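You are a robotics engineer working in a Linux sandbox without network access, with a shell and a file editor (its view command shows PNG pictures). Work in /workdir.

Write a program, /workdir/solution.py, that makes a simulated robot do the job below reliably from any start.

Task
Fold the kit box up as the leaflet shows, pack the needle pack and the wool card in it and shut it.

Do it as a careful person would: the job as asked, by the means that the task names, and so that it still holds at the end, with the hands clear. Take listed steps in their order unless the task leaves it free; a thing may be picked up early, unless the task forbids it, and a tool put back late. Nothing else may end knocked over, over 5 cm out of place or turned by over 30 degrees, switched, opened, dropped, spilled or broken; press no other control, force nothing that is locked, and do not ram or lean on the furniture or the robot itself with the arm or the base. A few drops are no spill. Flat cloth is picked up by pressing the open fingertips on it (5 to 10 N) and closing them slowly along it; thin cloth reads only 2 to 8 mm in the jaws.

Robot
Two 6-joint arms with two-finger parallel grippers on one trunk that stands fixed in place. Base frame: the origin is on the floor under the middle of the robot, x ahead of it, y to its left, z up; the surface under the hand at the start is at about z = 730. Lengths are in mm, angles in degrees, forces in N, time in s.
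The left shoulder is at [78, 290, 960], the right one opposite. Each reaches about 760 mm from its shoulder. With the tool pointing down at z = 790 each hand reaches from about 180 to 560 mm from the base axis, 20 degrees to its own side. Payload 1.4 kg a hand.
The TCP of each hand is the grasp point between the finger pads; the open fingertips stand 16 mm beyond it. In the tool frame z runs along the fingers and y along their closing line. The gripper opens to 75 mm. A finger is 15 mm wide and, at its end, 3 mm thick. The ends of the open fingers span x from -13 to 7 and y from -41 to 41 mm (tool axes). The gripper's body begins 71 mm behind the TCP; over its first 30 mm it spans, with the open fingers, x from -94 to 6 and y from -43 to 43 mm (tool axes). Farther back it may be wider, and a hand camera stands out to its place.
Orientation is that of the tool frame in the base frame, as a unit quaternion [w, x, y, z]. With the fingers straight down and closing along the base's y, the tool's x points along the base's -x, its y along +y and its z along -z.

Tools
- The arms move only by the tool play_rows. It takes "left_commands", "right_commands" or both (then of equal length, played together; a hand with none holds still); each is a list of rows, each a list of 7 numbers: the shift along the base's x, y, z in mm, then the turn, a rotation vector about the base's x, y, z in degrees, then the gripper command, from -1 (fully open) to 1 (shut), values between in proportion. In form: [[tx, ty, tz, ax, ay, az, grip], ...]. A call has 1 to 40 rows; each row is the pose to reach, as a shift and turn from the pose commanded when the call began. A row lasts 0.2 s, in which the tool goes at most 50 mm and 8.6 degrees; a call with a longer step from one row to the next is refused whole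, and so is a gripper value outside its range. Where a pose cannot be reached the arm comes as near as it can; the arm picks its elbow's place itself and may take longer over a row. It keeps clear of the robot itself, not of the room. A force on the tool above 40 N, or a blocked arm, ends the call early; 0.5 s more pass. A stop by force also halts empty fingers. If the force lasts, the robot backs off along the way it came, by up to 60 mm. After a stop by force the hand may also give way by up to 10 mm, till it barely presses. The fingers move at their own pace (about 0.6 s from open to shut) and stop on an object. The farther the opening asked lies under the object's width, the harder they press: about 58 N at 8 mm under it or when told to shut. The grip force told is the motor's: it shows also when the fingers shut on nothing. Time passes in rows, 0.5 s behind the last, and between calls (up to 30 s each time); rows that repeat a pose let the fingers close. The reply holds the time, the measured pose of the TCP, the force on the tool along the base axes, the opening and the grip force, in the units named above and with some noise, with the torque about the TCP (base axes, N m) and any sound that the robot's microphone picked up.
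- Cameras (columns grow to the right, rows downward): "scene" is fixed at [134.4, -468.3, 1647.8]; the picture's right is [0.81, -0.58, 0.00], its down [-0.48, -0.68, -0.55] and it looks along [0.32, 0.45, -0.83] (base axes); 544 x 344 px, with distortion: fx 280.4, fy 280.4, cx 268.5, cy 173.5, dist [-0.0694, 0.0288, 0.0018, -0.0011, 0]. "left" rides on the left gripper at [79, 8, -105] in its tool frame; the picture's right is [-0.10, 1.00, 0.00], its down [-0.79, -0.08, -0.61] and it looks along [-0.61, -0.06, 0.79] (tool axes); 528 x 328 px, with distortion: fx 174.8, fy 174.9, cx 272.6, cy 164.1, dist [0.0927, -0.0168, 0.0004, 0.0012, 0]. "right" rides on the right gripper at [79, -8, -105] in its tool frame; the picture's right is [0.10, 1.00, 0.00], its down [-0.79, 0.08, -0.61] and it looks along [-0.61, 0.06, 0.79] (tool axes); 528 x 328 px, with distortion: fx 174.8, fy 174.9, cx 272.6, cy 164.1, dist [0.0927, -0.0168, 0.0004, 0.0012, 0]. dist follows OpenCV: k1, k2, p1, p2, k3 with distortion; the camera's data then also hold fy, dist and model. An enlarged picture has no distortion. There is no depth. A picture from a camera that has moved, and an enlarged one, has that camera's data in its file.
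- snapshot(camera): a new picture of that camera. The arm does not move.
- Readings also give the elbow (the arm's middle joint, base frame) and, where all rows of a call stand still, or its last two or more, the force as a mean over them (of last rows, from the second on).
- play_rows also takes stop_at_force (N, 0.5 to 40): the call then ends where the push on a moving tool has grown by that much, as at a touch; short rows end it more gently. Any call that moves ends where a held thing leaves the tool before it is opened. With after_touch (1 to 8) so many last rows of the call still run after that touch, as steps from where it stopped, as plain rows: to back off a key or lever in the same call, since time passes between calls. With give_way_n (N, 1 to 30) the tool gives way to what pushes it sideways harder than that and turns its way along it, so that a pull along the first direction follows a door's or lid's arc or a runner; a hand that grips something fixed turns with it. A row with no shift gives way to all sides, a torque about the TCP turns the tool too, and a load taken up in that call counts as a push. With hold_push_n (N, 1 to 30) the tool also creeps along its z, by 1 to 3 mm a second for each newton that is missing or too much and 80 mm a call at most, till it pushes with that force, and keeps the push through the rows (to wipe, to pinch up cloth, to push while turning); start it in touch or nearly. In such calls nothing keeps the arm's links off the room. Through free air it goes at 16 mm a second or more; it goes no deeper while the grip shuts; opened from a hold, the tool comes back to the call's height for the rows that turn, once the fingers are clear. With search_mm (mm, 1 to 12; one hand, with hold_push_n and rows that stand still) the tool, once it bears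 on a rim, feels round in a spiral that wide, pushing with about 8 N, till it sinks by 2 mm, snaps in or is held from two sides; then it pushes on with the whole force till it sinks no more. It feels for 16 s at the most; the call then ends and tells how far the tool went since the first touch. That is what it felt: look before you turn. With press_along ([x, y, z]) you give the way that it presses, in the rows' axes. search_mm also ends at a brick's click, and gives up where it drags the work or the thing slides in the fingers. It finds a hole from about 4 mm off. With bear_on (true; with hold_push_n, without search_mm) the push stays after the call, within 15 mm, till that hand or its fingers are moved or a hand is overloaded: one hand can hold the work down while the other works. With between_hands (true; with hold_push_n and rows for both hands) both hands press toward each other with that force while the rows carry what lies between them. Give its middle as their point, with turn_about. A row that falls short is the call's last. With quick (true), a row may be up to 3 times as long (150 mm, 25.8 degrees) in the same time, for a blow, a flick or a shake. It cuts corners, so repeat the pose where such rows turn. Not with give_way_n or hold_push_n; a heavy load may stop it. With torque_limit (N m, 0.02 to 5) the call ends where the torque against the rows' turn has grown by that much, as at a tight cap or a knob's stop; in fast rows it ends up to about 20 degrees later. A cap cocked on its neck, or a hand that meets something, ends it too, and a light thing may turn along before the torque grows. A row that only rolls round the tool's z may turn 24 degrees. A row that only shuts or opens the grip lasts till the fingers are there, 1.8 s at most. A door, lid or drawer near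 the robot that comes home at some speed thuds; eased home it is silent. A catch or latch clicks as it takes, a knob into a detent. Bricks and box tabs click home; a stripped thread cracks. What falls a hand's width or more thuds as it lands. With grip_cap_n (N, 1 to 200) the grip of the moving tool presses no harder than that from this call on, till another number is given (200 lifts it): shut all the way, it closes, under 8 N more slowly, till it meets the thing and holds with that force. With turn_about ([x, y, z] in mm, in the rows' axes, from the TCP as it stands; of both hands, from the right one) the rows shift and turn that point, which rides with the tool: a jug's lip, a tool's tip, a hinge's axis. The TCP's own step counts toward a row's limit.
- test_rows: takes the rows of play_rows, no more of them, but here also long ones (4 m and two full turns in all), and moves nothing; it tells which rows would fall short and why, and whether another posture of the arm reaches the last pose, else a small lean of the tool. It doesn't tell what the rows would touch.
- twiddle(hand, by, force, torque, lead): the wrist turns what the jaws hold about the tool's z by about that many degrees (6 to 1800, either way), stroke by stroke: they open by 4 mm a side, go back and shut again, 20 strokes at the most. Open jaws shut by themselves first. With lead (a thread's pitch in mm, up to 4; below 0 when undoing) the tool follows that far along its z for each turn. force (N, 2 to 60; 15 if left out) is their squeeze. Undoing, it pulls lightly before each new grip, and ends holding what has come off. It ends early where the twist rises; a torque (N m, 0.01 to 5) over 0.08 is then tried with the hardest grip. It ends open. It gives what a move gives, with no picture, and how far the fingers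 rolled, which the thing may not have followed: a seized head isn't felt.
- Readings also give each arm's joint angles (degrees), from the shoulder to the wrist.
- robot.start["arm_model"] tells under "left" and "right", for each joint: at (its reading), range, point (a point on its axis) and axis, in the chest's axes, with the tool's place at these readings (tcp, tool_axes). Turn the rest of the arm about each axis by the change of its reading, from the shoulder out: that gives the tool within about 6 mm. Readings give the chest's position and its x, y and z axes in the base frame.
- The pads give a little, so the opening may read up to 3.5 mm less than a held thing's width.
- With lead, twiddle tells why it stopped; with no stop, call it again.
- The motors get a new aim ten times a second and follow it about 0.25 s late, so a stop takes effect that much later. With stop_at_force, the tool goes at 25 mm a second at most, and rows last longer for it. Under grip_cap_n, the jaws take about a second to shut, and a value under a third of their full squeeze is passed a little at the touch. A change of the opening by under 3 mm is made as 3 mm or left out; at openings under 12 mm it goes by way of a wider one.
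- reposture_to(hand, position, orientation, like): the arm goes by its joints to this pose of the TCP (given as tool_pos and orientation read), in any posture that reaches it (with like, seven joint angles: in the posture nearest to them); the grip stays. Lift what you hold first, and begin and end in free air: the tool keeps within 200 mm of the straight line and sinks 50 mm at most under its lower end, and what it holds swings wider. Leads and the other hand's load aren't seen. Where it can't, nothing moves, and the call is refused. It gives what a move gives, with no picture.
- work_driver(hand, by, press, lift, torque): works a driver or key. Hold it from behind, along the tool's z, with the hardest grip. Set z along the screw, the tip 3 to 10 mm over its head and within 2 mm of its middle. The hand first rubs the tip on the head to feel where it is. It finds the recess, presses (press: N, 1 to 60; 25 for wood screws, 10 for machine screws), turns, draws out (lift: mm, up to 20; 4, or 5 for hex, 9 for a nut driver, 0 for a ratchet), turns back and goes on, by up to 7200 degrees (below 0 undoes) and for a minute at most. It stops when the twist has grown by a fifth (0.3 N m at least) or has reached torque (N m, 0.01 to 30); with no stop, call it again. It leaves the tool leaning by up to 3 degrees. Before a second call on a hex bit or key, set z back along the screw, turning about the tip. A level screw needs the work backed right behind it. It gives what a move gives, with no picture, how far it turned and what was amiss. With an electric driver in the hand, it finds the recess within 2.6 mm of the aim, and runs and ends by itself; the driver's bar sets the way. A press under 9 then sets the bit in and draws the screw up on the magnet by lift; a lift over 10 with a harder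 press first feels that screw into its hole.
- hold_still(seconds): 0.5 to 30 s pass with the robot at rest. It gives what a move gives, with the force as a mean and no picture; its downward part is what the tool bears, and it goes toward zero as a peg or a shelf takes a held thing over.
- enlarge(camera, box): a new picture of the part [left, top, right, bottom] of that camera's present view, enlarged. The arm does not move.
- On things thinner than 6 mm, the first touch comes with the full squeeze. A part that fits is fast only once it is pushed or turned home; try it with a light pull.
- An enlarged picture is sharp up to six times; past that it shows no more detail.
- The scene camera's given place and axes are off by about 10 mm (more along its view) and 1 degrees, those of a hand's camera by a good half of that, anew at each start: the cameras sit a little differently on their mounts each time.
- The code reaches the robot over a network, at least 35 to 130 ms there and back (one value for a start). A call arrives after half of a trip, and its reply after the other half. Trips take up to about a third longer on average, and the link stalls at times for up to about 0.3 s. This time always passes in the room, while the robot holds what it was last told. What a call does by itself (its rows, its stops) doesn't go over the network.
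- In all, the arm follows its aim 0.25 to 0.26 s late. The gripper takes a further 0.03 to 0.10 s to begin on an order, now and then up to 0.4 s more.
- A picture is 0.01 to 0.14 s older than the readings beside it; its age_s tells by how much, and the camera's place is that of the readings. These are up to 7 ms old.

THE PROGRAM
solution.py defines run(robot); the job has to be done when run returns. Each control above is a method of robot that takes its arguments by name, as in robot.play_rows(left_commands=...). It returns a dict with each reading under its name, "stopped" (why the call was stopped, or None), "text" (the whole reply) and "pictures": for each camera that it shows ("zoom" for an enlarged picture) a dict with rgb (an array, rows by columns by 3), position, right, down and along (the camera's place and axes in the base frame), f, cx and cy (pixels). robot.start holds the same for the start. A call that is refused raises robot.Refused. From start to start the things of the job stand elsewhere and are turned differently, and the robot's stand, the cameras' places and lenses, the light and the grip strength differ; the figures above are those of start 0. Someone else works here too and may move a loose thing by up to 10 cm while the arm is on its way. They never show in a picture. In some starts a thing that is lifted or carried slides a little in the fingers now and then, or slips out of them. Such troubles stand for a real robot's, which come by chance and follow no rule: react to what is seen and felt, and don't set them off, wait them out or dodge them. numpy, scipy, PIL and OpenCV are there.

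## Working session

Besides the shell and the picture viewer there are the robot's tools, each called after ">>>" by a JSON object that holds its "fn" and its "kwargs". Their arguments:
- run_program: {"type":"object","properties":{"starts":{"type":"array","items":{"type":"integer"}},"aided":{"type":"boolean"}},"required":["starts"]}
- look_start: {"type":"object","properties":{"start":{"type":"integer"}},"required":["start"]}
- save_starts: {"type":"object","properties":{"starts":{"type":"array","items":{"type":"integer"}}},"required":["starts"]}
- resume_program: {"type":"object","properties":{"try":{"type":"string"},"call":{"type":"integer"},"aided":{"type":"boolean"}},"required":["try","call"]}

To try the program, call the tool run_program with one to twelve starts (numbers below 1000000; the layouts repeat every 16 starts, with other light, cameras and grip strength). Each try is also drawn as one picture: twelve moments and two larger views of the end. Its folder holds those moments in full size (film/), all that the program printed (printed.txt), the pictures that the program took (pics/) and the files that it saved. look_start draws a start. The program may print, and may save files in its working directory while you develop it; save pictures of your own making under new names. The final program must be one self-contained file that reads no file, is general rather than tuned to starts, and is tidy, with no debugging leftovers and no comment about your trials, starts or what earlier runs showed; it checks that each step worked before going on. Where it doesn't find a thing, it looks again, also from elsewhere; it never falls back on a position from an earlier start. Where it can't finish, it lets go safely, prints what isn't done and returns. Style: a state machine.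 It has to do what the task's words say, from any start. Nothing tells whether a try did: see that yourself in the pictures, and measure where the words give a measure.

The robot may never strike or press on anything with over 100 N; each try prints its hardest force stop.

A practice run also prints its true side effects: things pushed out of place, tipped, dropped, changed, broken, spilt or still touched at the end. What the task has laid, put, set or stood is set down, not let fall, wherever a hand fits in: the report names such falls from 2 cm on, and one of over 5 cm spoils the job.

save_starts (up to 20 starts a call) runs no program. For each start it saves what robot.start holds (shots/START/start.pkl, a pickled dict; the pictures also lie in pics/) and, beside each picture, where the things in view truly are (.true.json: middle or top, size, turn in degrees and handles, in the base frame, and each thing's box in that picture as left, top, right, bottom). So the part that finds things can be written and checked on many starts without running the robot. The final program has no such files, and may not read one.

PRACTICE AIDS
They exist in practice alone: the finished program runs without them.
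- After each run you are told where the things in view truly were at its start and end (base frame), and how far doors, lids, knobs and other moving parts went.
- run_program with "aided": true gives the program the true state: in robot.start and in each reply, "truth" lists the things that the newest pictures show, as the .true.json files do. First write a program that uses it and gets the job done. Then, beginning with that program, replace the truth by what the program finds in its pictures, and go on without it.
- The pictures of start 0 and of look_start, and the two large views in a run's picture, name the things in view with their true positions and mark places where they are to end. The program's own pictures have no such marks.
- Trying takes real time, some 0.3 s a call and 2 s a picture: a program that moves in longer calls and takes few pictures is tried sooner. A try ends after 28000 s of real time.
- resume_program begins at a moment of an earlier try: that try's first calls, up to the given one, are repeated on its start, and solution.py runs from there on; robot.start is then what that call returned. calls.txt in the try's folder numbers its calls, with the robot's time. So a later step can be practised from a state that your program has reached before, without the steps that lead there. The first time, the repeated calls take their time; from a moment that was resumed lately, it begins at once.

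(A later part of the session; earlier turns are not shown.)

```bash
cd /workdir && cat src/f_fold.py
```

```text
# ---------------------------------------------------------------- handling the card

def astride(crease, roll, tilt, camera_side):
    """The tool with its jaws across a crease, leant out over the flap by roll and along the crease by tilt."""
    along = np.cross(Z, crease.out)
    return turn(along * roll) @ leaning(along * np.sign(along @ camera_side), tilt)


class Stroke:
    """One finger stands on the card inside a crease; the other takes the flap's edge and rolls it over.

    A low flap only comes up part of the way. A high one is then squeezed on to the peak angle.
    """

    def __init__(self, flap, side, tilt, roll, peak, widest):
        length, start = flap.length, max(flap.angle, 0)
        self.flap, self.side, self.tilt, self.low = flap, side, tilt, start < 18
        self.load, self.cap = (23, 15) if self.low else (23, 13)
        self.foot = min(length, (64 if start < 25 else 61) - length * cosd(max(0, start - 3)), 10 + start, widest)
        roll, first = min(roll, asind((length - 9) / self.foot)), -3 if self.low else 0
        squeeze, self.way = 14 if self.low else 9, []
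        for angle in np.linspace(first, roll, int((roll - first) / 7) + 2):
            rise = min(length, length * sind(start) + self.foot * sind(angle))
            span = np.sqrt(length ** 2 - rise ** 2) + self.foot * cosd(angle) + 1.5
            self.way.append(self.stand(angle, span).but(width=span - squeeze))
        self.span = self.way[0].width + squeeze
        self.opened = self.stand(first, min(OPEN, self.span + 13))
        self.released = self.stand(roll, OPEN)
        self.clear = self.stand(min(roll, 25), OPEN).but(55 * Z, force=(0, 0, 0))
        self.peak, self.closing = roll + asind(rise / length), []
        if rise > length * sind(55):
            self.peak = min(peak, roll + 94 + asind((self.foot * cosd(roll) - 2.4) / length))
            last = (self.foot * sind(self.peak) + 1.5 + 3 * sind(roll) * cosd(self.peak)) / sind(self.peak - roll)
            self.closing = [self.stand(roll, width) for width in np.linspace(self.way[-1].width, last, 3)[1:]]
        self.roll = roll

    def stand(self, roll, width):
        R, inward = astride(self.flap, -roll, self.tilt, self.side), -self.flap.out
        return Aim(self.flap.point + self.foot * inward + (CARD / 2 + 3 * sind(max(roll, 0))) * Z, R, width,
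                   fingertip(R, inward, width, self.tilt), -self.load * Z)


def sweeping(flap, R, angle, moment):
    """The back of the shut fingers on a standing flap: on its edge till it is upright, and then on its face."""
    point, radius = fingertip(R, -flap.out, 7), flap.length - 11
    if angle < 90:
        point, radius = fingertip(R, -flap.out, 10) - 11 * Z, flap.length
    return Aim(flap.face(angle, radius), R, 0, point, moment / radius * flap.normal(angle))


def along_flap(flap, side, slope, depth):
    """The shut fingers on a flap of this slope, so deep from its edge."""
    return Aim(flap.at(slope, flap.length - depth), astride(flap, 90 - slope, 0, side), 0)


def pull_way(box, shift, depth, slope):
    """Holding the inner wall, draw the front wall up against the ears."""
    way, start = [], box.angles["front wall"]
    for t in np.linspace(0, 1, 13)[1:]:
        angle = start + (90 - start) * t
        folded = box.but({"front wall": angle})
        inner, wall = folded.flap("inner wall", shift), folded.flap("front wall")
        R = astride(inner, (90 - slope) * (1 - t) - 10 * t, 0, -box.away)
        way.append(Aim(inner.point, R, 0, TIP + (inner.length - depth) * Z,
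                       (0.5 + 4.3 * t) * wall.normal(angle) - 3.5 * (1 - t) * wall.radial(angle)))
    return way


def carry_way(box, shift):
    """With one open finger, bring the front wall upright and the inner wall over the ears."""
    rest, top, inner = (box.angles[name] for name in FRONT)
    way = []
    for *angles, push in ((rest, top, inner, 0), (65, top + 3, inner + 2, 1), (78, top + 8, inner + 4, 2),
                          (88, top + 15, inner + 8, 2.5), (88, top + 25, inner + 15, 3), (88, 82, inner + 25, 3.5),
                          (88, 92, 50, 4)):
        flap = box.but(dict(zip(FRONT, angles))).flap("inner wall", shift)
        R = astride(flap, 40, 0, -box.away)
        way.append(Aim(flap.face(flap.angle, 28), R, 46, fingertip(R, box.back, 48), push * flap.normal(flap.angle)))
    return way


def lid_push(box, back_wall, lid, push=0.0, pull=0.0):
    """The shut fingertips on the outside of the lid, at these angles of the back wall and of the lid."""
    flap = box.but({"back wall": back_wall, "lid": lid}).flap("lid")
    R = astride(flap, max(114 - flap.angle, 15), 0, -box.away)
    return Aim(flap.face(flap.angle, 65), R, 0, fingertip(R, -flap.out, 5),
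               push * flap.normal(flap.angle) + pull * flap.radial(flap.angle))


def cup(box, lean, depth=None, out=0.0, force=(0, 0, 0), width=13):
    """The jaws astride the top of the front wall, so that the inner finger is a ramp for the lid's flap."""
    R, depth = leaning(-box.away, lean, -box.back), depth or width * sind(lean)
    return Aim(box.place(0, -78 - out, 54 - depth), R, width, fingertip(R, -box.back, width), force)


class Folder(Mover):
    """The handgrips that fold the box. Each leaves in the model the angles that it should have made."""

    @property
    def lid_hand(self):
        return "left" if self.box.back[1] > 0 else "right"

    @property
    def front_hand(self):
        return other(self.lid_hand)

    def press(self, hand, aim, force, yielding=False):
        """Come down on the card and bear on it."""
        self.travel(hand, aim.but(8 * Z), yielding)
        self.settle(hand, within=2)
        self.move(hand, aim.but(-3 * Z), aim.but(force=-force * Z), stride=6)

    def hold(self, hand, places, work, force):
        """Hold the box down at one of these places, as far as may be from the other hand's work."""
        arm, busy, options = self.arms[hand], np.vstack([bulk(other(hand), aim) for aim in work]), []
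        for place, side, lean in product(places, range(-90, 91, 30), (0, 15, 30, 42)):
            R = leaning(heading(bearing(arm_foot(hand) - place) + side), lean)
            aim = Aim(place, R, 0, fingertip(R, X, 0, lean))
            loaded = aim.but(force=-force * Z)
            room = arm.room([loaded, aim.but(80 * Z)])
            if room > 3:
                walls = self.box.standing[self.box.standing[:, 2] > place[2] + 6]
                options.append((min(gap(bulk(hand, aim), busy), 60) + 0.3 * min(room, 30)
                                + 3 * min(clearance(hand, aim, walls), 8) - 0.1 * lean - 3 * arm.bearable(loaded)[2], aim))
        self.press(hand, best(options, "hold the box down"), force, yielding=True)

    def work(self, hand, *aims, stride=10, swing=6, **options):
        """Move one hand while the other, which holds the box down, takes up its push."""
        hold, path = self.arms[other(hand)].aim, self.arms[hand].path(aims, stride, swing)
        counter = [hold.but(force=(*-0.7 * aim.force[:2], hold.force[2])) for aim in path]
        self.move_both({hand: path, other(hand): counter}, stride=50, swing=9, **options)

    def slide(self, goal, load=14):
        """Bear on the card with both hands, and slide it to another place. The fingers slip by about a tenth."""
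        stages, ways = [self.box.toward(goal, share) for share in np.linspace(0, 1.12, 5)], {}
        front = (-30, 0, 25) if self.box.angles["front wall"] > 10 else (-130, -90, -50, -10)
        for hand, spots in ((self.front_hand, front), (self.lid_hand, (230, 195, 160))):
            options = []
            for spot, across, side, lean in product(spots, (0, -35), range(-90, 91, 30), (0, 15, 30)):
                places = [box.place(across, spot, CARD) for box in stages]
                R = leaning(heading(bearing(arm_foot(hand) - places[2]) + side), lean)
                way = [Aim(place, R, 0, fingertip(R, X, 0, lean)) for place in places]
                room = self.arms[hand].room([aim.but(lift * Z) for aim in way[::2] for lift in (-20, 60)])
                if room > 3:
                    free = min(clearance(hand, aim, box.standing) for aim, box in zip(way[::2], stages[::2]))
                    apart = [gap(bulk(hand, a), bulk(other(hand), b)) for a, b in zip(way, ways.get(other(hand), ()))]
                    options.append((min(room, 25) + 3 * min(free, 8) + min([50, *apart]) + 0.1 * abs(spot - 80)
                                    + 0.2 * across - 0.05 * abs(side) - 0.1 * lean, way))
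            ways[hand] = best(options, "slide the box")
        for hand, way in ways.items():
            self.press(hand, way[0], load)
        pull = {hand: 0.3 * load * unit(way[-1].place - way[0].place + 1e-3 * X) for hand, way in ways.items()}
        self.move_both({hand: [aim.but(force=pull[hand] - load * Z) for aim in way[1:]] for hand, way in ways.items()},
                       stride=10)
        for _ in range(4):
            lags = {hand: (way[-1].place - self.arms[hand].place(way[-1].point)) * (1, 1, 0)
                    for hand, way in ways.items()}
            if all(lags[hand] @ unit(pull[hand]) < 4 for hand in HANDS):
                break
            for hand, lag in lags.items():
                pull[hand] += lag / max(8, np.linalg.norm(lag) / 1.2)
            self.move_both({hand: [way[-1].but(force=pull[hand] - load * Z)] for hand, way in ways.items()})
        for arm in self.arms.values():
            arm.rest()
        self.move_both({hand: [arm.aim, arm.aim.but(20 * Z)] for hand, arm in self.arms.items()})
        self.box = goal

    def plan_stroke(self, name, hands, spots, peak, widest):
        """The hand and the stroke that fold a crease farthest within the arms' limits."""
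        options = []
        for spot in spots:
            flap = self.box.flap(name, spot)
            along = np.cross(Z, flap.out)
            others = self.box.standing[np.linalg.norm(np.cross(self.box.standing - flap.point, along), axis=1) > 83]
            rolls = (45, 39, 33, 28) if flap.angle >= 27 else (33, 28)
            for hand, facing, tilt, roll in product(hands, (1, -1), (0, 15, 28), rolls):
                arm, stroke = self.arms[hand], Stroke(flap, facing * along, tilt, roll, peak, widest)
                loaded = [stroke.opened, stroke.way[len(stroke.way) // 2], stroke.way[-1], stroke.released]
                free = [stroke.opened.but(55 * Z, force=(0, 0, 0)), stroke.clear]
                if stroke.closing and stroke.roll > peak - 95:
                    continue
                if min(arm.joints(aim)[1] for aim in loaded + free) > 0:
                    room, load = arm.room(loaded + free), min(-arm.bearable(aim)[2] for aim in loaded)
                    free_way = min(clearance(hand, aim, others) for aim in (stroke.opened, stroke.released))
                    options.append((8 * min(room, 4) + 0.1 * min(room, 20) + stroke.roll + 0.5 * stroke.peak
                                    - 0.2 * tilt + 2 * load + 2 * min(free_way, 5), (hand, stroke)))
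        return best(options, f"fold the {name}")

    def stroke(self, name, hands, spots, peak, widest=np.inf):
        """Fold a level crease by one stroke. Gives the hand."""
        hand, stroke = self.plan_stroke(name, hands, spots, peak, widest)
        opened, way, released, touching = stroke.opened, stroke.way, stroke.released, []
        if stroke.low:
            opened, way[0] = (aim.about(aim.point * (1, 0, 1)) for aim in (opened, way[0]))
            touching = [way[0].but(width=stroke.span, force=0.5 * way[0].force), way[0].but(width=stroke.span)]
        self.park(other(hand))
        self.approach(hand, opened.but(6 * Z, force=(0, 0, 0)), within=1.2)
        self.move(hand, opened.but(-3 * Z, force=(0, 0, 0)), opened.but(force=opened.force / 3), stride=9)
        for aim in (opened.but(force=opened.force / 2), *touching) if stroke.low else [opened]:
            self.move(hand, aim, grip_cap_n=stroke.cap)
        for first in range(-1, len(way), 2):
            self.move(hand, *way[max(first, 0):first + 2], swing=8, grip_cap_n=stroke.cap)
        for aim in stroke.closing:
            self.move(hand, aim, swing=8, grip_cap_n=24)
        self.wait(3 if stroke.closing else 1)
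        self.move(hand, released.but(force=0.55 * released.force))
        self.move(hand, released.but(force=-2 * Z))
        self.move(hand, released.but(8 * Z, force=(0, 0, 0)), stroke.clear)
        self.box = self.box.but({name: max(self.box.angles[name], springback(stroke.peak))})
        return hand

    def sweep_side(self, name, force):
        """Turn a half raised side over onto the floor and press it there, so that it springs back upright."""
        box, options = self.box, []
        for hand, along, facing, tilt in product(HANDS, (-25, 0, 25), (1, -1), (0, 12, 24)):
            arm, flap = self.arms[hand], box.flap(name, along * box.back)
            R = astride(flap, 0, tilt, facing * box.back)
            way = [sweeping(flap, R, angle, min(4 * (angle - flap.angle), 35 + 1.65 * angle))
                   for angle in np.linspace(flap.angle, 140, 14)]
            before = way[0].but(14 * flap.out)
            pressed = sweeping(flap, R, 148, 0).but(force=-force * (Z + 0.22 * flap.out))
            if min(arm.joints(aim)[1] for aim in (before.but(50 * Z), pressed)) > 3:
                score = min(arm.room([before, *way[::4], pressed]), 12) - 3 * arm.bearable(pressed)[2] - 0.3 * tilt
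                options.append((score + 0.05 * along * (1 if hand == self.lid_hand else -1),
                                (hand, flap, before, way, pressed)))
        hand, flap, before, way, pressed = best(options, f"fold the {name}")
        self.travel(hand, self.above(hand, before))
        self.hold(other(hand), [box.place(0, -150 if hand == self.lid_hand else 160, CARD)], way[::4], 12)
        self.approach(hand, before)
        for part in (way[:5], way[5:10], way[10:], [pressed]):
            self.move(hand, *part, stride=10)
        self.wait(4)
        self.box = box.but({name: 90, **{ear: -22 for ear in CREASES if PANELS[ear][0] == name}})
        back = [sweeping(flap, before.R, angle, 3 * (angle - 88)) for angle in (140, 125, 110, 95, 88)]
        self.move(hand, *back, back[-1].but(14 * flap.out), stride=15)
        self.lift(hand, 40)
        self.lift(other(hand), 40)
        return hand

    def ear_way(self, hand, name, peak):
        """The poses that take an ear from above and turn it in, with the camera on the side that suits the arm."""
        side, start = PANELS[name][0], self.box.angles[name]
        box = self.box.but({side: np.clip(self.box.angles[side], 80, 89)})
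        crease, axis = box.crease(name), box.crease(side).radial(box.angles[side])
        options = []
        for ahead, (facing, radius) in product(range(0, 61, 10), ((-1, 43), (1, 47))):
            way = [Aim(crease.at(angle, radius) + 6 * axis, tool_axes(-axis, facing * crease.radial(angle)), 0)
                   for angle in np.linspace(start + ahead, peak, 16)]
            aside = max(0, crease.length * sind(ahead) - 22)
            way.insert(0, way[0].but(-aside * crease.normal(start + ahead), width=min(40 + ahead, OPEN)))
            options.append((min(self.arms[hand].room(way), 4), way))
        return best(options, f"fold the {name}")

    def fold_ear(self, hand, name, peak):
        way = self.ear_way(hand, name, peak)
        self.approach(hand, way[0].but(-28 * way[0].R[:, 2]))
        self.move(hand, way[0], stride=14)
        self.move(hand, way[1].but(width=12))
        if self.grip(hand, 0, cap=30) > 1:
            self.move(hand, *way[1:], swing=8)
            self.wait(5)
            turned = [np.linalg.norm(rotvec(aim.R @ way[-1].R.T)) for aim in way]
            self.move(hand, *[aim for aim, angle in zip(way[:0:-1], turned[:0:-1]) if angle < 68], swing=8)
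            self.box = self.box.but({name: springback(peak)})
        self.let_go(hand, 20, 35)

    def pull_front(self, hand):
        """Take the lifted inner wall by its faces, and with it bend the front wall up."""
        box, arm, shift = self.box, self.arms[hand], -20 * self.box.away
        flap = box.flap("inner wall", shift)
        slope = min(flap.angle + 30, 90)
        edge, along = flap.face(flap.angle, flap.length), flap.radial(slope)
        overlap = min(max(20 - flap.length + (edge - flap.point) @ along, 15),
                      (edge[2] - TABLE - 10 * cosd(slope)) / sind(slope))
        width = overlap * np.tan(np.radians(slope - flap.angle)) + 21
        first = along_flap(flap, -box.away, slope, 0).but(
            place=edge - overlap * along + (width / 2 - 7) * flap.normal(slope), width=width)
        before = first.but((overlap + 8) * along)
        self.travel(hand, self.above(hand, before))
        self.hold(other(hand), [box.place(x, 45, CARD) for x in (-15, 0, 15)], pull_way(box, shift, 20, slope), 15)
        self.approach(hand, before)
        self.move(hand, first, stride=12)
        self.settle(hand, within=2.5)
        if self.grip(hand, 0, cap=20) > 1:
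            depth = overlap
            if arm.width < 5:
                depth = np.clip(flap.length - (arm.place()[2] - flap.point[2]) / sind(slope), overlap - 4, overlap + 12)
            self.move(hand, along_flap(flap, -box.away, slope, depth), stride=10, grip_cap_n=200)
            way = pull_way(box, shift, depth, slope)
            for part in (way[:4], way[4:8], way[8:]):
                self.move(hand, *part, stride=12)
            self.wait(4)
            self.move(hand, *[aim.but(force=aim.force * k) for aim, k in zip(way[10:5:-1], (0.7, 0.5, 0.3, 0.1, 0))])
            self.box = box.but({"front wall": 49, "inner wall": 26})
        self.let_go(hand, 36)
        self.lift(other(hand), 70)

    def bend_wall_top(self, hand):
        """Clamp the inner wall and the wall top together, and bend the crease below them."""
        box = self.box
        wall, slope = box.flap("front wall", -5 * box.away), box.angles["front wall"] + box.angles["wall top"]
        slope += 0.87 * box.angles["inner wall"]

        def clamp(angle, width=0, down=0):
            R = astride(wall, 90 - angle, 15, -box.away)
            return Aim(wall.at(wall.angle, wall.length), R, width, TIP - Z, -down * Z)

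        before = clamp(slope, 28).but(66 * wall.radial(slope))
        way = [clamp(angle, down=4) for angle in np.linspace(slope, wall.angle + 81, 4)[1:]]
        self.travel(hand, self.above(hand, before))
        self.hold(other(hand), [box.place(0, 170, CARD)], way, 15)
        self.approach(hand, before)
        self.move(hand, clamp(slope, 28), stride=15)
        self.settle(hand, within=1.2)
        if self.grip(hand, 0, cap=40) > 1:
            for aim in way:
                self.move(hand, aim)
            self.wait(2)
            self.move(hand, clamp(wall.angle + 51, down=1))
            self.box = box.but({"front wall": wall.angle - 7, "wall top": 41, "inner wall": 16})
        self.let_go(hand, 26, 65)
        self.lift(other(hand), 40)

    def lock_front(self, hand):
        """Carry the inner wall over the ears, and squeeze it against the front wall."""
        box, shift = self.box, -20 * self.box.away
        way, wall = carry_way(box, shift), box.flap("front wall", shift)

        def squeeze(height, width, lean=0, push=0.0, down=0.0):
            R = astride(wall, lean, 0, -box.away)
            return Aim(wall.face(90, height - CARD / 2), R, width, fingertip(R, -box.back, width),
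                       push * box.back - down * Z)

        before = way[0].but(-15 * box.back)
        self.travel(hand, self.above(hand, before))
        self.hold(other(hand), [box.place(x, 50, CARD) for x in (-15, 0, 15)], [*way, squeeze(12, 20)], 16)
        self.approach(hand, before)
        for aim in way:
            self.work(hand, aim)
        for step in ((32, 50, 28, 4.5), (30, 47, 15, 4.5), (24, 43, 4, 4), (17, 37, 0, 3), (12, 29, 0, 2)):
            self.work(hand, squeeze(*step, 1.5), grip_cap_n=25)
        self.work(hand, squeeze(11, 20, push=2))
        self.work(hand, squeeze(11, 10, push=1).but(width=0), grip_cap_n=200)
        self.work(hand, squeeze(9, 10, push=1, down=3).but(width=0), grip_cap_n=5)
        self.wait(1)
        self.work(hand, squeeze(11, 10).but(width=30), grip_cap_n=200)
        self.box = box.but(LOCKED)
        self.let_go(hand, 30, 65)
        self.lift(other(hand), 70)

    def press_wall_top(self, hand, across, force):
        self.press(hand, Aim(self.box.place(across, -70, 56), leaning(-self.box.back, 0), 0), force)
        self.wait(1)
        self.lift(hand)

    def lift_lid(self, hand):
        """Raise the lid by its near wing, so that the back wall's crease begins to give."""
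        box, name, way = self.box, self.box.pair("lid wing")[1], []
        start, lid = box.angles["back wall"], box.angles["lid"]
        for angle in np.linspace(start, 44, 8):
            raised = box.but({"back wall": angle, "lid": lid + min((angle - start) / 2, 8), name: 90})
            flap = raised.flap("lid")
            along, normal = flap.radial(flap.angle), flap.normal(flap.angle)
            way.append(Aim(raised.crease(name).point + 10 * along + 22 * normal,
                           tool_axes(-normal * cosd(22) - along * sind(22), along), 0))
        before = way[0].but(-32 * way[0].R[:, 2], width=26)
        self.travel(hand, self.above(hand, before))
        self.hold(other(hand), [box.place(x, -35, CARD) for x in (-15, 0, 15, 30)], way, 12)
        self.approach(hand, before)
        self.move(hand, way[0].but(width=26))
        if self.grip(hand, 0, cap=30) > 1:
            self.move(hand, *way)
            self.wait(2)
            self.move(hand, *way[6:2:-1])
            self.box = box.but({"back wall": 12})
        self.let_go(hand, 22, 45)
        self.lift(other(hand), 70)

    def sweep_lid(self, hand):
        """With the back of the shut fingers under the lid's end, bend the back wall upright."""
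        box, way = self.box, []
        start, lid = box.angles["back wall"], box.angles["lid"]
        R = astride(box.flap("lid"), 48, 0, -box.away)
        for angle in np.linspace(start, 91, 8):
            flap = box.but({"back wall": angle, "lid": lid + min(9, (angle - start) / 3)}).flap("lid", -15 * box.away)
            force = (min((angle - start) / 20, 1.3) * flap.normal(flap.angle)
                     - np.clip((55 - flap.angle) / 10, 0, 2) * flap.radial(flap.angle))
            way.append(Aim(flap.face(flap.angle, 143) - 20 * flap.radial(max(62, flap.angle)), R, 0,
                           fingertip(R, -box.back, 6), force))
        before = way[0].but(25 * box.back, force=(0, 0, 0))
        self.travel(hand, self.above(hand, before))
        self.hold(other(hand), [box.place(x, -10, CARD) for x in (-15, 0, 15)], way, 12)
        self.approach(hand, before)
        self.work(hand, *way, stride=25)
        self.wait(4)
        self.work(hand, *[aim.but(force=0.3 * aim.force) for aim in way[:1:-1]], stride=25)
        self.move(hand, self.arms[hand].aim.but(40 * box.back, force=(0, 0, 0)))
        self.box = box.but({"back wall": 42})
        self.lift(other(hand), 70)

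    def shut_lid(self, hand):
        """Push the lid over while the other hand holds the front wall and leads the flap in behind it."""
        box, guide = self.box, other(hand)
        rest, lid = box.angles["back wall"] + 4, box.angles["lid"]
        first = lid_push(box, rest, lid)

        def step(aim, lean, down):
            counter = 1.2 * box.back - down * Z - 0.8 * aim.force * (1, 1, 0)
            self.move_both({hand: [aim], guide: [cup(box, lean, force=counter)]}, stride=12)

        self.travel(hand, first.but(30 * box.back - 70 * first.R[:, 2]))
        self.move(hand, first.but(30 * box.back))
        self.travel(guide, cup(box, 42, 5.7, 12))
        self.settle(guide, hand, within=1.2)
        self.move(guide, cup(box, 42, 5.7, -2.5), stride=8, grip_cap_n=200)
        self.move(guide, cup(box, 42, 10, -2))
        self.move(guide, cup(box, 42, force=1.2 * box.back - 10 * Z))
        self.move(hand, first)
        for wall, angle, push, pull, lean, down in (
                (62, 3, 0.7, 0, 42, 10), (88, 12, 1.9, 0, 42, 10), (90, 25, 2, 0.6, 42, 10), (90, 38, 2, 1.1, 42, 10),
                (90, 50, 2.2, 1.2, 42, 7), (90, 62, 2.6, 1.2, 42, 7), (90, 63, 3.5, 1, 32, 5), (90, 66, 7, 1, 20, 4),
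                (90, 72, 13, 0, 20, 3), (90, 78, 13, -1, 23, 2), (90, 82, 11, -1, 28, 2), (90, 84, 6, -1, 47, 0)):
            step(lid_push(box, max(wall, rest), max(angle, lid), push, pull), lean, down)
        ramp = self.arms[guide].aim
        self.move(guide, ramp.but(-35 * ramp.R[:, 2], force=(0, 0, 0)))
        self.move(hand, lid_push(box, 90, 89, 6))
        self.wait(2)
        self.box = box.but({"back wall": 89, "lid": 92, "lid flap": 86})
        self.lift(hand, 50)
```

```bash
cd /workdir && cat src/b_arm.py src/e_move.py
```

```text
# ---------------------------------------------------------------- motion

TIP = vec(0, 0, 16)
OPEN = 75.0
LAG_ALLOWED, LAG_PER_NEWTON = 47.0, 4.0


class Aim:
    """A true pose for one point of the tool, an opening, and a force to exert with that point."""

    def __init__(self, place, R, width=None, point=TIP, force=(0, 0, 0)):
        self.place, self.R, self.width = np.asarray(place, float), R, width
        self.point, self.force = np.asarray(point, float), np.asarray(force, float)

    @property
    def tcp(self):
        return self.place - self.R @ self.point

    def but(self, shift=(0, 0, 0), **changes):
        new = Aim(**{**vars(self), **changes})
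        new.place = new.place + shift
        return new

    def about(self, point):
        return self.but(place=self.tcp + self.R @ point, point=point)

    def steps_to(self, goal, stride, swing):
        start = self.about(goal.point)
        rotation = rotvec(goal.R @ start.R.T)
        count = int(np.ceil(max(np.linalg.norm(goal.place - start.place) / stride, np.linalg.norm(rotation) / swing,
                                np.linalg.norm(goal.force - start.force) / 5, 1e-6)))
        width = start.width if goal.width is None else goal.width
        return [Aim(start.place + (goal.place - start.place) * t, turn(rotation * t) @ start.R, width, goal.point,
                    start.force + (goal.force - start.force) * t) for t in np.arange(1, count + 1) / count]


class Arm:
    """One arm: how its readings relate to the truth, and what it was last told."""

    def __init__(self, hand, reply):
        self.hand = hand
        self.errors = np.zeros(18)   # joint zeros, the foot's shift and turn, the camera's shift and turn
        self.command = read_pose(reply, hand)
        self.q = inverse(hand, *self.command)[0]
        self.play = 0.0
        self.drift = np.zeros(6)
        self.trim = np.zeros(6)
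        self.unsure = False          # after a stop, the commanded pose is known only roughly
        self.read(reply)
        self.aim = Aim(*self.pose(), self.width, np.zeros(3))

    def read(self, reply):
        self.reading = read_pose(reply, self.hand)
        q = inverse(self.hand, *self.reading)[0]
        self.play = np.clip(self.play + (q[0] - self.q[0]) / BASE_PLAY, -1, 1)
        self.q, self.width = q, float(reply[self.hand + "_width"])

    def true_pose(self, q, play, errors):
        p, R, _ = forward(self.hand, q + errors[:6] - BASE_PLAY * play * np.eye(6)[0])
        foot, tilt = arm_foot(self.hand), turn(errors[9:12])
        return foot + errors[6:9] + tilt @ (p - foot), tilt @ R

    def pose(self):
        return self.true_pose(self.q, self.play, self.errors)

    def place(self, point=TIP):
        p, R = self.pose()
        return p + R @ point

    def joints(self, aim):
        foot, tilt = arm_foot(self.hand), turn(self.errors[9:12])
        q, room = inverse(self.hand, foot + tilt.T @ (aim.tcp - foot - self.errors[6:9]), tilt.T @ aim.R)
        q = q - self.errors[:6]
        return q, min(room, joint_room(q))

    def room(self, aims):
        """How far these aims are from the limits of the joints and from the trunk, also as commanded."""
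        least = np.inf
        for aim in aims:
            q, room = self.joints(aim)
            if room < 0:
                return room
            if aim.force.any():
                q = q + give(self.hand, q, aim.point, self.bearable(aim))
            least = min(least, room, joint_room(q), trunk_gap(self.hand, cover(*forward(self.hand, q), aim.width)))
        return least

    def aim_at(self, q, width):
        return Aim(*self.true_pose(q, 0, self.errors), width, np.zeros(3)).about(TIP)

    def reachable(self, aim):
        """The aim, or one near it that is within the limits of the joints and off the trunk."""
        for _ in range(12):
            q, room = self.joints(aim)
            if room < 3:
                q[2] = max(q[2], FOREARM_BEND + 14)
                q = np.clip(q, JOINT_RANGE[:, 0] + 3, JOINT_RANGE[:, 1] - 3)
                aim = self.aim_at(q, aim.width)
            if trunk_gap(self.hand, cover(*forward(self.hand, q), aim.width)) > 8:
                break
            aim = aim.but(8 * X + 5 * Z)
        return aim

    def bearable(self, aim):
        """As much of an aim's force as the arm exerts before its lag makes it count as blocked."""
        q = self.joints(aim)[0]
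        beyond = forward(self.hand, q + give(self.hand, q, aim.point, aim.force))[0] - forward(self.hand, q)[0]
        excess = np.linalg.norm(beyond) - LAG_PER_NEWTON * np.linalg.norm(aim.force)
        return aim.force * LAG_ALLOWED / max(LAG_ALLOWED, excess)

    def rest(self):
        """Take the measured pose as the aim."""
        self.aim = Aim(*self.pose(), self.aim.width, np.zeros(3))
        self.trim[:] = self.drift[:] = 0

    def regain(self):
        """In free air, tell the commanded pose from the reading."""
        self.command, self.unsure = forward(self.hand, self.q + FRICTION_LAG * self.drift)[:2], False

    def path(self, aims, stride=30, swing=6):
        steps = [self.aim]
        for aim in aims:
            steps += steps[-1].steps_to(aim, stride, swing)
        return steps[1:]

    def order(self, aim):
        """The pose to command so that friction and the soft joints leave the tool at the aim."""
        q = self.joints(aim)[0]
        self.drift = np.clip(self.drift + (q - self.joints(self.aim)[0]) / 0.15, -1, 1)
        self.aim = aim
        lead = FRICTION_LAG * self.drift + self.trim
        lead[0] += BASE_PLAY * self.drift[0]
        if aim.force.any():
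            lead += give(self.hand, q, aim.point, self.bearable(aim))
        return forward(self.hand, q + lead)[:2]

    def miss(self):
        p, R = self.pose()
        return self.aim.place - p - R @ self.aim.point, rotvec(self.aim.R @ R.T)

    def correct(self):
        lag = self.joints(self.aim)[0] - self.q
        lag[0] += BASE_PLAY * self.play
        off = abs(lag) > vec(0.07, 0.08, 0.1, 0.2, 0.2, 0.3)
        self.drift[off] = np.sign(lag[off])
        self.trim[off] = np.clip(self.trim + lag, -2.5, 2.5)[off]


class Body:
    """Both arms, moved along true poses."""

    def __init__(self, robot):
        self.robot = robot
        self.arms = {hand: Arm(hand, robot.start) for hand in HANDS}
        self.carrying = []   # balls, in the tool frame, that cover what a hand carries
        self.clicks = 0

    def take(self, reply):
        self.clicks += sum(line.count("click") for line in reply["text"].splitlines() if line.startswith("heard"))
        for arm in self.arms.values():
            arm.read(reply)
        return reply

    def move(self, hand, *aims, **options):
        self.move_both({hand: aims}, **options)

    def move_both(self, aims, stride=30, swing=6, **options):
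        paths = {hand: self.arms[hand].path(way, stride, swing) for hand, way in aims.items()}
        for hand, path in paths.items():
            if min(self.arms[hand].joints(aim)[1] for aim in path) < -2:
                raise Trouble(f"the {hand} hand cannot reach a pose that it needs")
        count = max(map(len, paths.values()))
        for first in range(0, count, 20):
            self.play({hand: [path[min(i, len(path) - 1)] for i in range(first, min(first + 20, count))]
                       for hand, path in paths.items()}, options)

    def play(self, paths, options):
        """One call of rows. Card that slips from between the jaws is no reason to stop."""
        arms = [self.arms[hand] for hand in paths]
        poses, steps_done = [[arm.command for arm in arms]], []
        rows = {arm.hand + "_commands": [] for arm in arms}
        for index, aims in enumerate(zip(*paths.values())):
            goals = [arm.order(aim) for arm, aim in zip(arms, aims)]
            steps = [(p - p0, rotvec(R @ R0.T)) for (p0, R0), (p, R) in zip(poses[-1], goals)]
            parts = 1 + int(max(max(np.linalg.norm(d) / 48, np.linalg.norm(r) / 8.4) for d, r in steps))
            for t in np.arange(1, parts + 1) / parts:
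                steps_done.append(index)
                for arm, (p0, R0), (d, r) in zip(arms, poses[-1], steps):
                    row = [*(p0 + d * t - arm.command[0]), *rotvec(turn(r * t) @ R0 @ arm.command[1].T),
                           np.clip(1 - 2 * arm.aim.width / OPEN, -1, 1)]
                    rows[arm.hand + "_commands"].append([float(v) for v in row])
            poses.append(goals)
        reply = self.take(self.robot.play_rows(**rows, **options))
        stopped, short = reply["stopped"], re.findall(r"short by ([\d.]+) mm", reply["text"])
        for arm, goal in zip(arms, poses[-1]):
            arm.command = goal
            arm.unsure |= bool(short)
        if stopped:
            for arm in self.arms.values():
                arm.command, arm.unsure = arm.reading, True
            if "left the tool" in stopped and not self.carrying:
                row = re.search(r"row (\d+)", stopped)
                first = steps_done[min(int(row.group(1)), len(steps_done)) - 1] if row else -1
                rest = {hand: path[first:] for hand, path in paths.items()}
                count = len(rest[arms[0].hand])
                return self.play({hand: rest.get(hand, [arm.aim] * count) for hand, arm in self.arms.items()
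                                  if hand in rest or arm.aim.force.any()}, options)
            for arm in self.arms.values():
                arm.rest()
            raise Trouble("the robot stopped a move")
        if max(map(float, short), default=0) > 20:
            raise Trouble("a move fell short")

    def settle(self, *hands, within=1.0):
        """Work off what the tool trails its aim by, in free air."""
        for _ in range(4):
            late = [self.arms[hand] for hand in hands
                    if any(np.linalg.norm(m) > within * k for m, k in zip(self.arms[hand].miss(), (1, 0.8)))]
            if not late:
                return
            for arm in late:
                arm.correct()
            self.play({arm.hand: [arm.aim] for arm in late}, {})

    def grip(self, hand, width, cap=None):
        options = {} if cap is None else {"grip_cap_n": cap}
        self.move(hand, self.arms[hand].aim.but(width=width), **options)
        return self.arms[hand].width

    def wait(self, seconds):
        self.take(self.robot.hold_still(seconds=seconds))


# ---------------------------------------------------------------- getting about and looking

GAZE = vec(-sind(18), 0, cosd(18))   # the middle of what the fingers leave free of the picture


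def fingertip(R, toward, width, tilt=0):
    """The tool point at the end of the pad of the finger that lies toward a direction; if tilted, its low corner."""
    return vec(6 * np.sign(tilt), np.sign(R[:, 1] @ toward) * width / 2, 16)


def leaning(camera_side, lean, toward=None):
    """The tool pointing down, with its wrist leant toward a direction (by default the camera's side)."""
    toward = camera_side if toward is None else toward
    return turn(np.cross(Z, toward) * lean) @ tool_axes(-Z, camera_side)


def clearance(hand, aim, points):
    balls = bulk(hand, aim)[:-5]
    return np.min(cdist(balls[:, :3], points) - balls[:, 3:], initial=100)


def best(options, what):
    """The choice with the highest score among (score, choice) pairs."""
    if not options:
        raise Trouble(f"no way was found to {what}")
    return max(options, key=lambda option: option[0])[1]


class Mover(Body):
    """Free moves round the box, and pictures that keep its model true."""

    def __init__(self, robot):
        super().__init__(robot)
        self.box = None
        self.table_edge, self.far_limit = 0.0, np.inf
        self.framing = {}

    def balls(self, hand):
        return bulk(hand, self.arms[hand].aim)

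    def holding(self, hand):
        return self.arms[hand].aim.force.any()

    def above(self, hand, aim, margin=20):
        """The aim, lifted till the hand and its load pass over the box and over low things."""
        load = [(*(aim.tcp + aim.R @ ball[:3]), ball[3]) for ball in self.carrying]
        balls = np.vstack([bulk(hand, aim)[:-5], *load])
        lift = np.max(TABLE + (0 if load else 45) + balls[:, 3] - balls[:, 2])
        if self.box:
            cloud = self.box.cloud
            reach = (balls[:, 3:] + margin) ** 2 - cdist(balls[:, :2], cloud[:, :2], "sqeuclidean")
            lift = max(lift, np.max(np.where(reach > 0, cloud[:, 2] + np.sqrt(abs(reach)) - balls[:, 2:3], 0)))
        return aim.but(max(lift, 0) * Z)

    def route(self, hand, aim):
        """Up, across by the joints, and down to an aim. The arm draws in where it gets no higher as it is."""
        arm, options = self.arms[hand], []
        start, end = (arm.reachable(self.above(hand, a.about(TIP).but(force=(0, 0, 0))))
                      for a in (arm.aim.but(width=max(arm.aim.width, aim.width)), aim))
        q0, q1 = arm.joints(start)[0], arm.joints(end)[0]
        count = int(max(abs(q1 - q0).max() / 7, np.linalg.norm(end.place - start.place) / 30)) + 2
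        for bow in (0, 50, 100, 150):
            across = [arm.aim_at(q, start.width) for q in np.linspace(q0, q1, count)]
            across = [a.but(bow * min(1, 2.5 * t, 2.5 - 2.5 * t) * unit((arm_foot(hand) - a.place) * (1, 1, 0)))
                      for a, t in zip(across, np.linspace(0, 1, count))]
            heights = np.maximum([self.above(hand, a).place[2] for a in across], min(start.place[2], end.place[2]))
            heights = np.minimum(np.maximum.accumulate(heights), np.maximum.accumulate(heights[::-1])[::-1])
            way = [arm.reachable(a.but((heights[max(i - 1, 0):i + 2].max() - a.place[2]) * Z))
                   for i, a in enumerate(across)]
            lack = sum(self.above(hand, a, 14).place[2] - a.place[2] for a in way)
            options.append((-lack - bow / 20, [a.but(width=aim.width) for a in way]))
            if lack < 3:
                break
        return [start.but(width=arm.aim.width), *best(options, "get across"), end, aim]

    def travel(self, hand, aim, yielding=False):
        """Go to an aim through free air. The other hand makes way first, unless it holds the box."""
        arm = self.arms[hand]
        if arm.unsure:
            self.lift(hand, 30)
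            arm.regain()
        way = self.route(hand, aim)
        if not yielding and not self.holding(other(hand)):
            if min(gap(bulk(hand, step), self.balls(other(hand))) for step in way) < 25:
                self.park(other(hand))
        arm.trim[:] = 0
        self.move(hand, *way, aim, stride=40, swing=7.5)
        if arm.unsure:
            arm.regain()
            self.move(hand, aim)

    def park(self, hand):
        place = arm_foot(hand) * (1, 1.6, 1) + 190 * X
        aim = Aim(place - 15 * Z, leaning(unit(arm_foot(hand) - place), 0), OPEN)
        if np.linalg.norm(self.arms[hand].place() - aim.place) > 30:
            self.travel(hand, aim, yielding=True)

    def approach(self, hand, aim, within=2.0):
        self.travel(hand, aim)
        self.settle(hand, within=within)

    def lift(self, hand, by=40):
        arm = self.arms[hand]
        eased = arm.aim.but(force=(0, 0, 0))
        self.move(hand, eased, arm.reachable(eased.but(by * Z)))

    def let_go(self, hand, width=30, by=45):
        """Open the jaws and draw them back along the fingers."""
        arm = self.arms[hand]
        self.move(hand, arm.aim.but(force=(0, 0, 0), width=width))
        self.move(hand, arm.reachable(arm.aim.but(-by * arm.aim.R[:, 2])))

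    def picture(self, hand):
        view = View(self.arms[hand], self.robot.snapshot(camera=hand)["pictures"][hand], self.balls(other(hand)))
        if self.arms[hand].width > OPEN - 3:
            self.framing[hand] = view
        return view

    def viewpoints(self, hand, target, distance):
        """The free poses from which a hand's camera faces a target."""
        arm, home, aims = self.arms[hand], bearing(arm_foot(hand) - target), []
        holder = self.balls(other(hand)) if self.holding(other(hand)) else None
        for side, lean, roll in product(range(-105, 106, 35), (-15, 5, 25, 42), (-28, 0, 28)):
            R = turn(heading(home + side) * roll) @ leaning(heading(home + side), lean)
            aim = Aim(target, R, OPEN, HAND_CAMERA + distance * GAZE).about(TIP)
            if arm.room([aim]) > 4:
                aim = self.above(hand, aim, 30)
                balls = bulk(hand, aim)
                if (arm.room([aim]) > 4 and np.max(balls[:-5, 0] + balls[:-5, 3]) < self.far_limit
                        and (holder is None or gap(balls, holder) > 35)):
                    aims.append(aim)
        return aims

    def foresee(self, hand, fit, aims):
        return fit.foresee([self.framing[hand].imagined(aim) for aim in aims], self.balls(other(hand)), self.table_edge)

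    def look(self, hand, folded=(), touched=()):
        """Measure where the box lies, the creases that were just folded, and those that may have shifted a little.

        A crease that shows poorly keeps its expected angle, unless the pictures speak against it.
        """
        arm, views, tried = self.arms[hand], [], []
        creases = {**dict.fromkeys(touched, 6.0), **dict.fromkeys(folded, 25.0)}
        wanted = vec(1, 1, 0.4, *[1.2 if name in folded else 4 for name in creases])
        fit = Fit(views, self.box, creases)
        if not self.holding(other(hand)):
            self.park(other(hand))
        for _ in range(5):
            box = fit.box
            target = 0.3 * box.place(0, 0) + 0.7 * np.mean([box.middle(name) for name in folded or ["floor"]], axis=0)
            aims = self.viewpoints(hand, target, 240) or self.viewpoints(hand, target, 360)
            aims = [aim for aim in aims if all(abs(arm.joints(aim)[0] - q).max() > 12 for q in tried)] or aims
            options = [(-np.sum((doubt / wanted) ** 2) - 0.004 * abs(arm.joints(aim)[0] - arm.q).max(), aim)
                       for aim, (doubt, _) in zip(aims, self.foresee(hand, fit, aims))]
            self.travel(hand, best(options, "look at the box"))
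            views.append(self.picture(hand))
            tried.append(arm.q)
            fit = Fit(views, self.box, creases).search().refine()
            if fit.share < 0.7:
                views = views[-1:]
                moved = Fit(views, self.box, place=(40, 40, 16)).search((1, 0.5, 0.25, 0.12)).box
                fit = Fit(views, moved, creases).search().refine()
            if fit.share >= 0.7 and fit.count > 40:
                doubts = np.sqrt(np.diag(fit.covariance))
                self.box = fit.box.but({name: self.box.angles[name] for name in creases})
                if len(views) > 2 or len(views) > bool(folded) and np.all(doubts < 2 * wanted):
                    self.box = fit.box.but({name: self.box.angles[name] for name, change, doubt
                                            in zip(creases, fit.values[3:], doubts[3:]) if abs(change) < 2 * doubt > 6})
                    return
        raise Trouble("the box does not show as it should")
```

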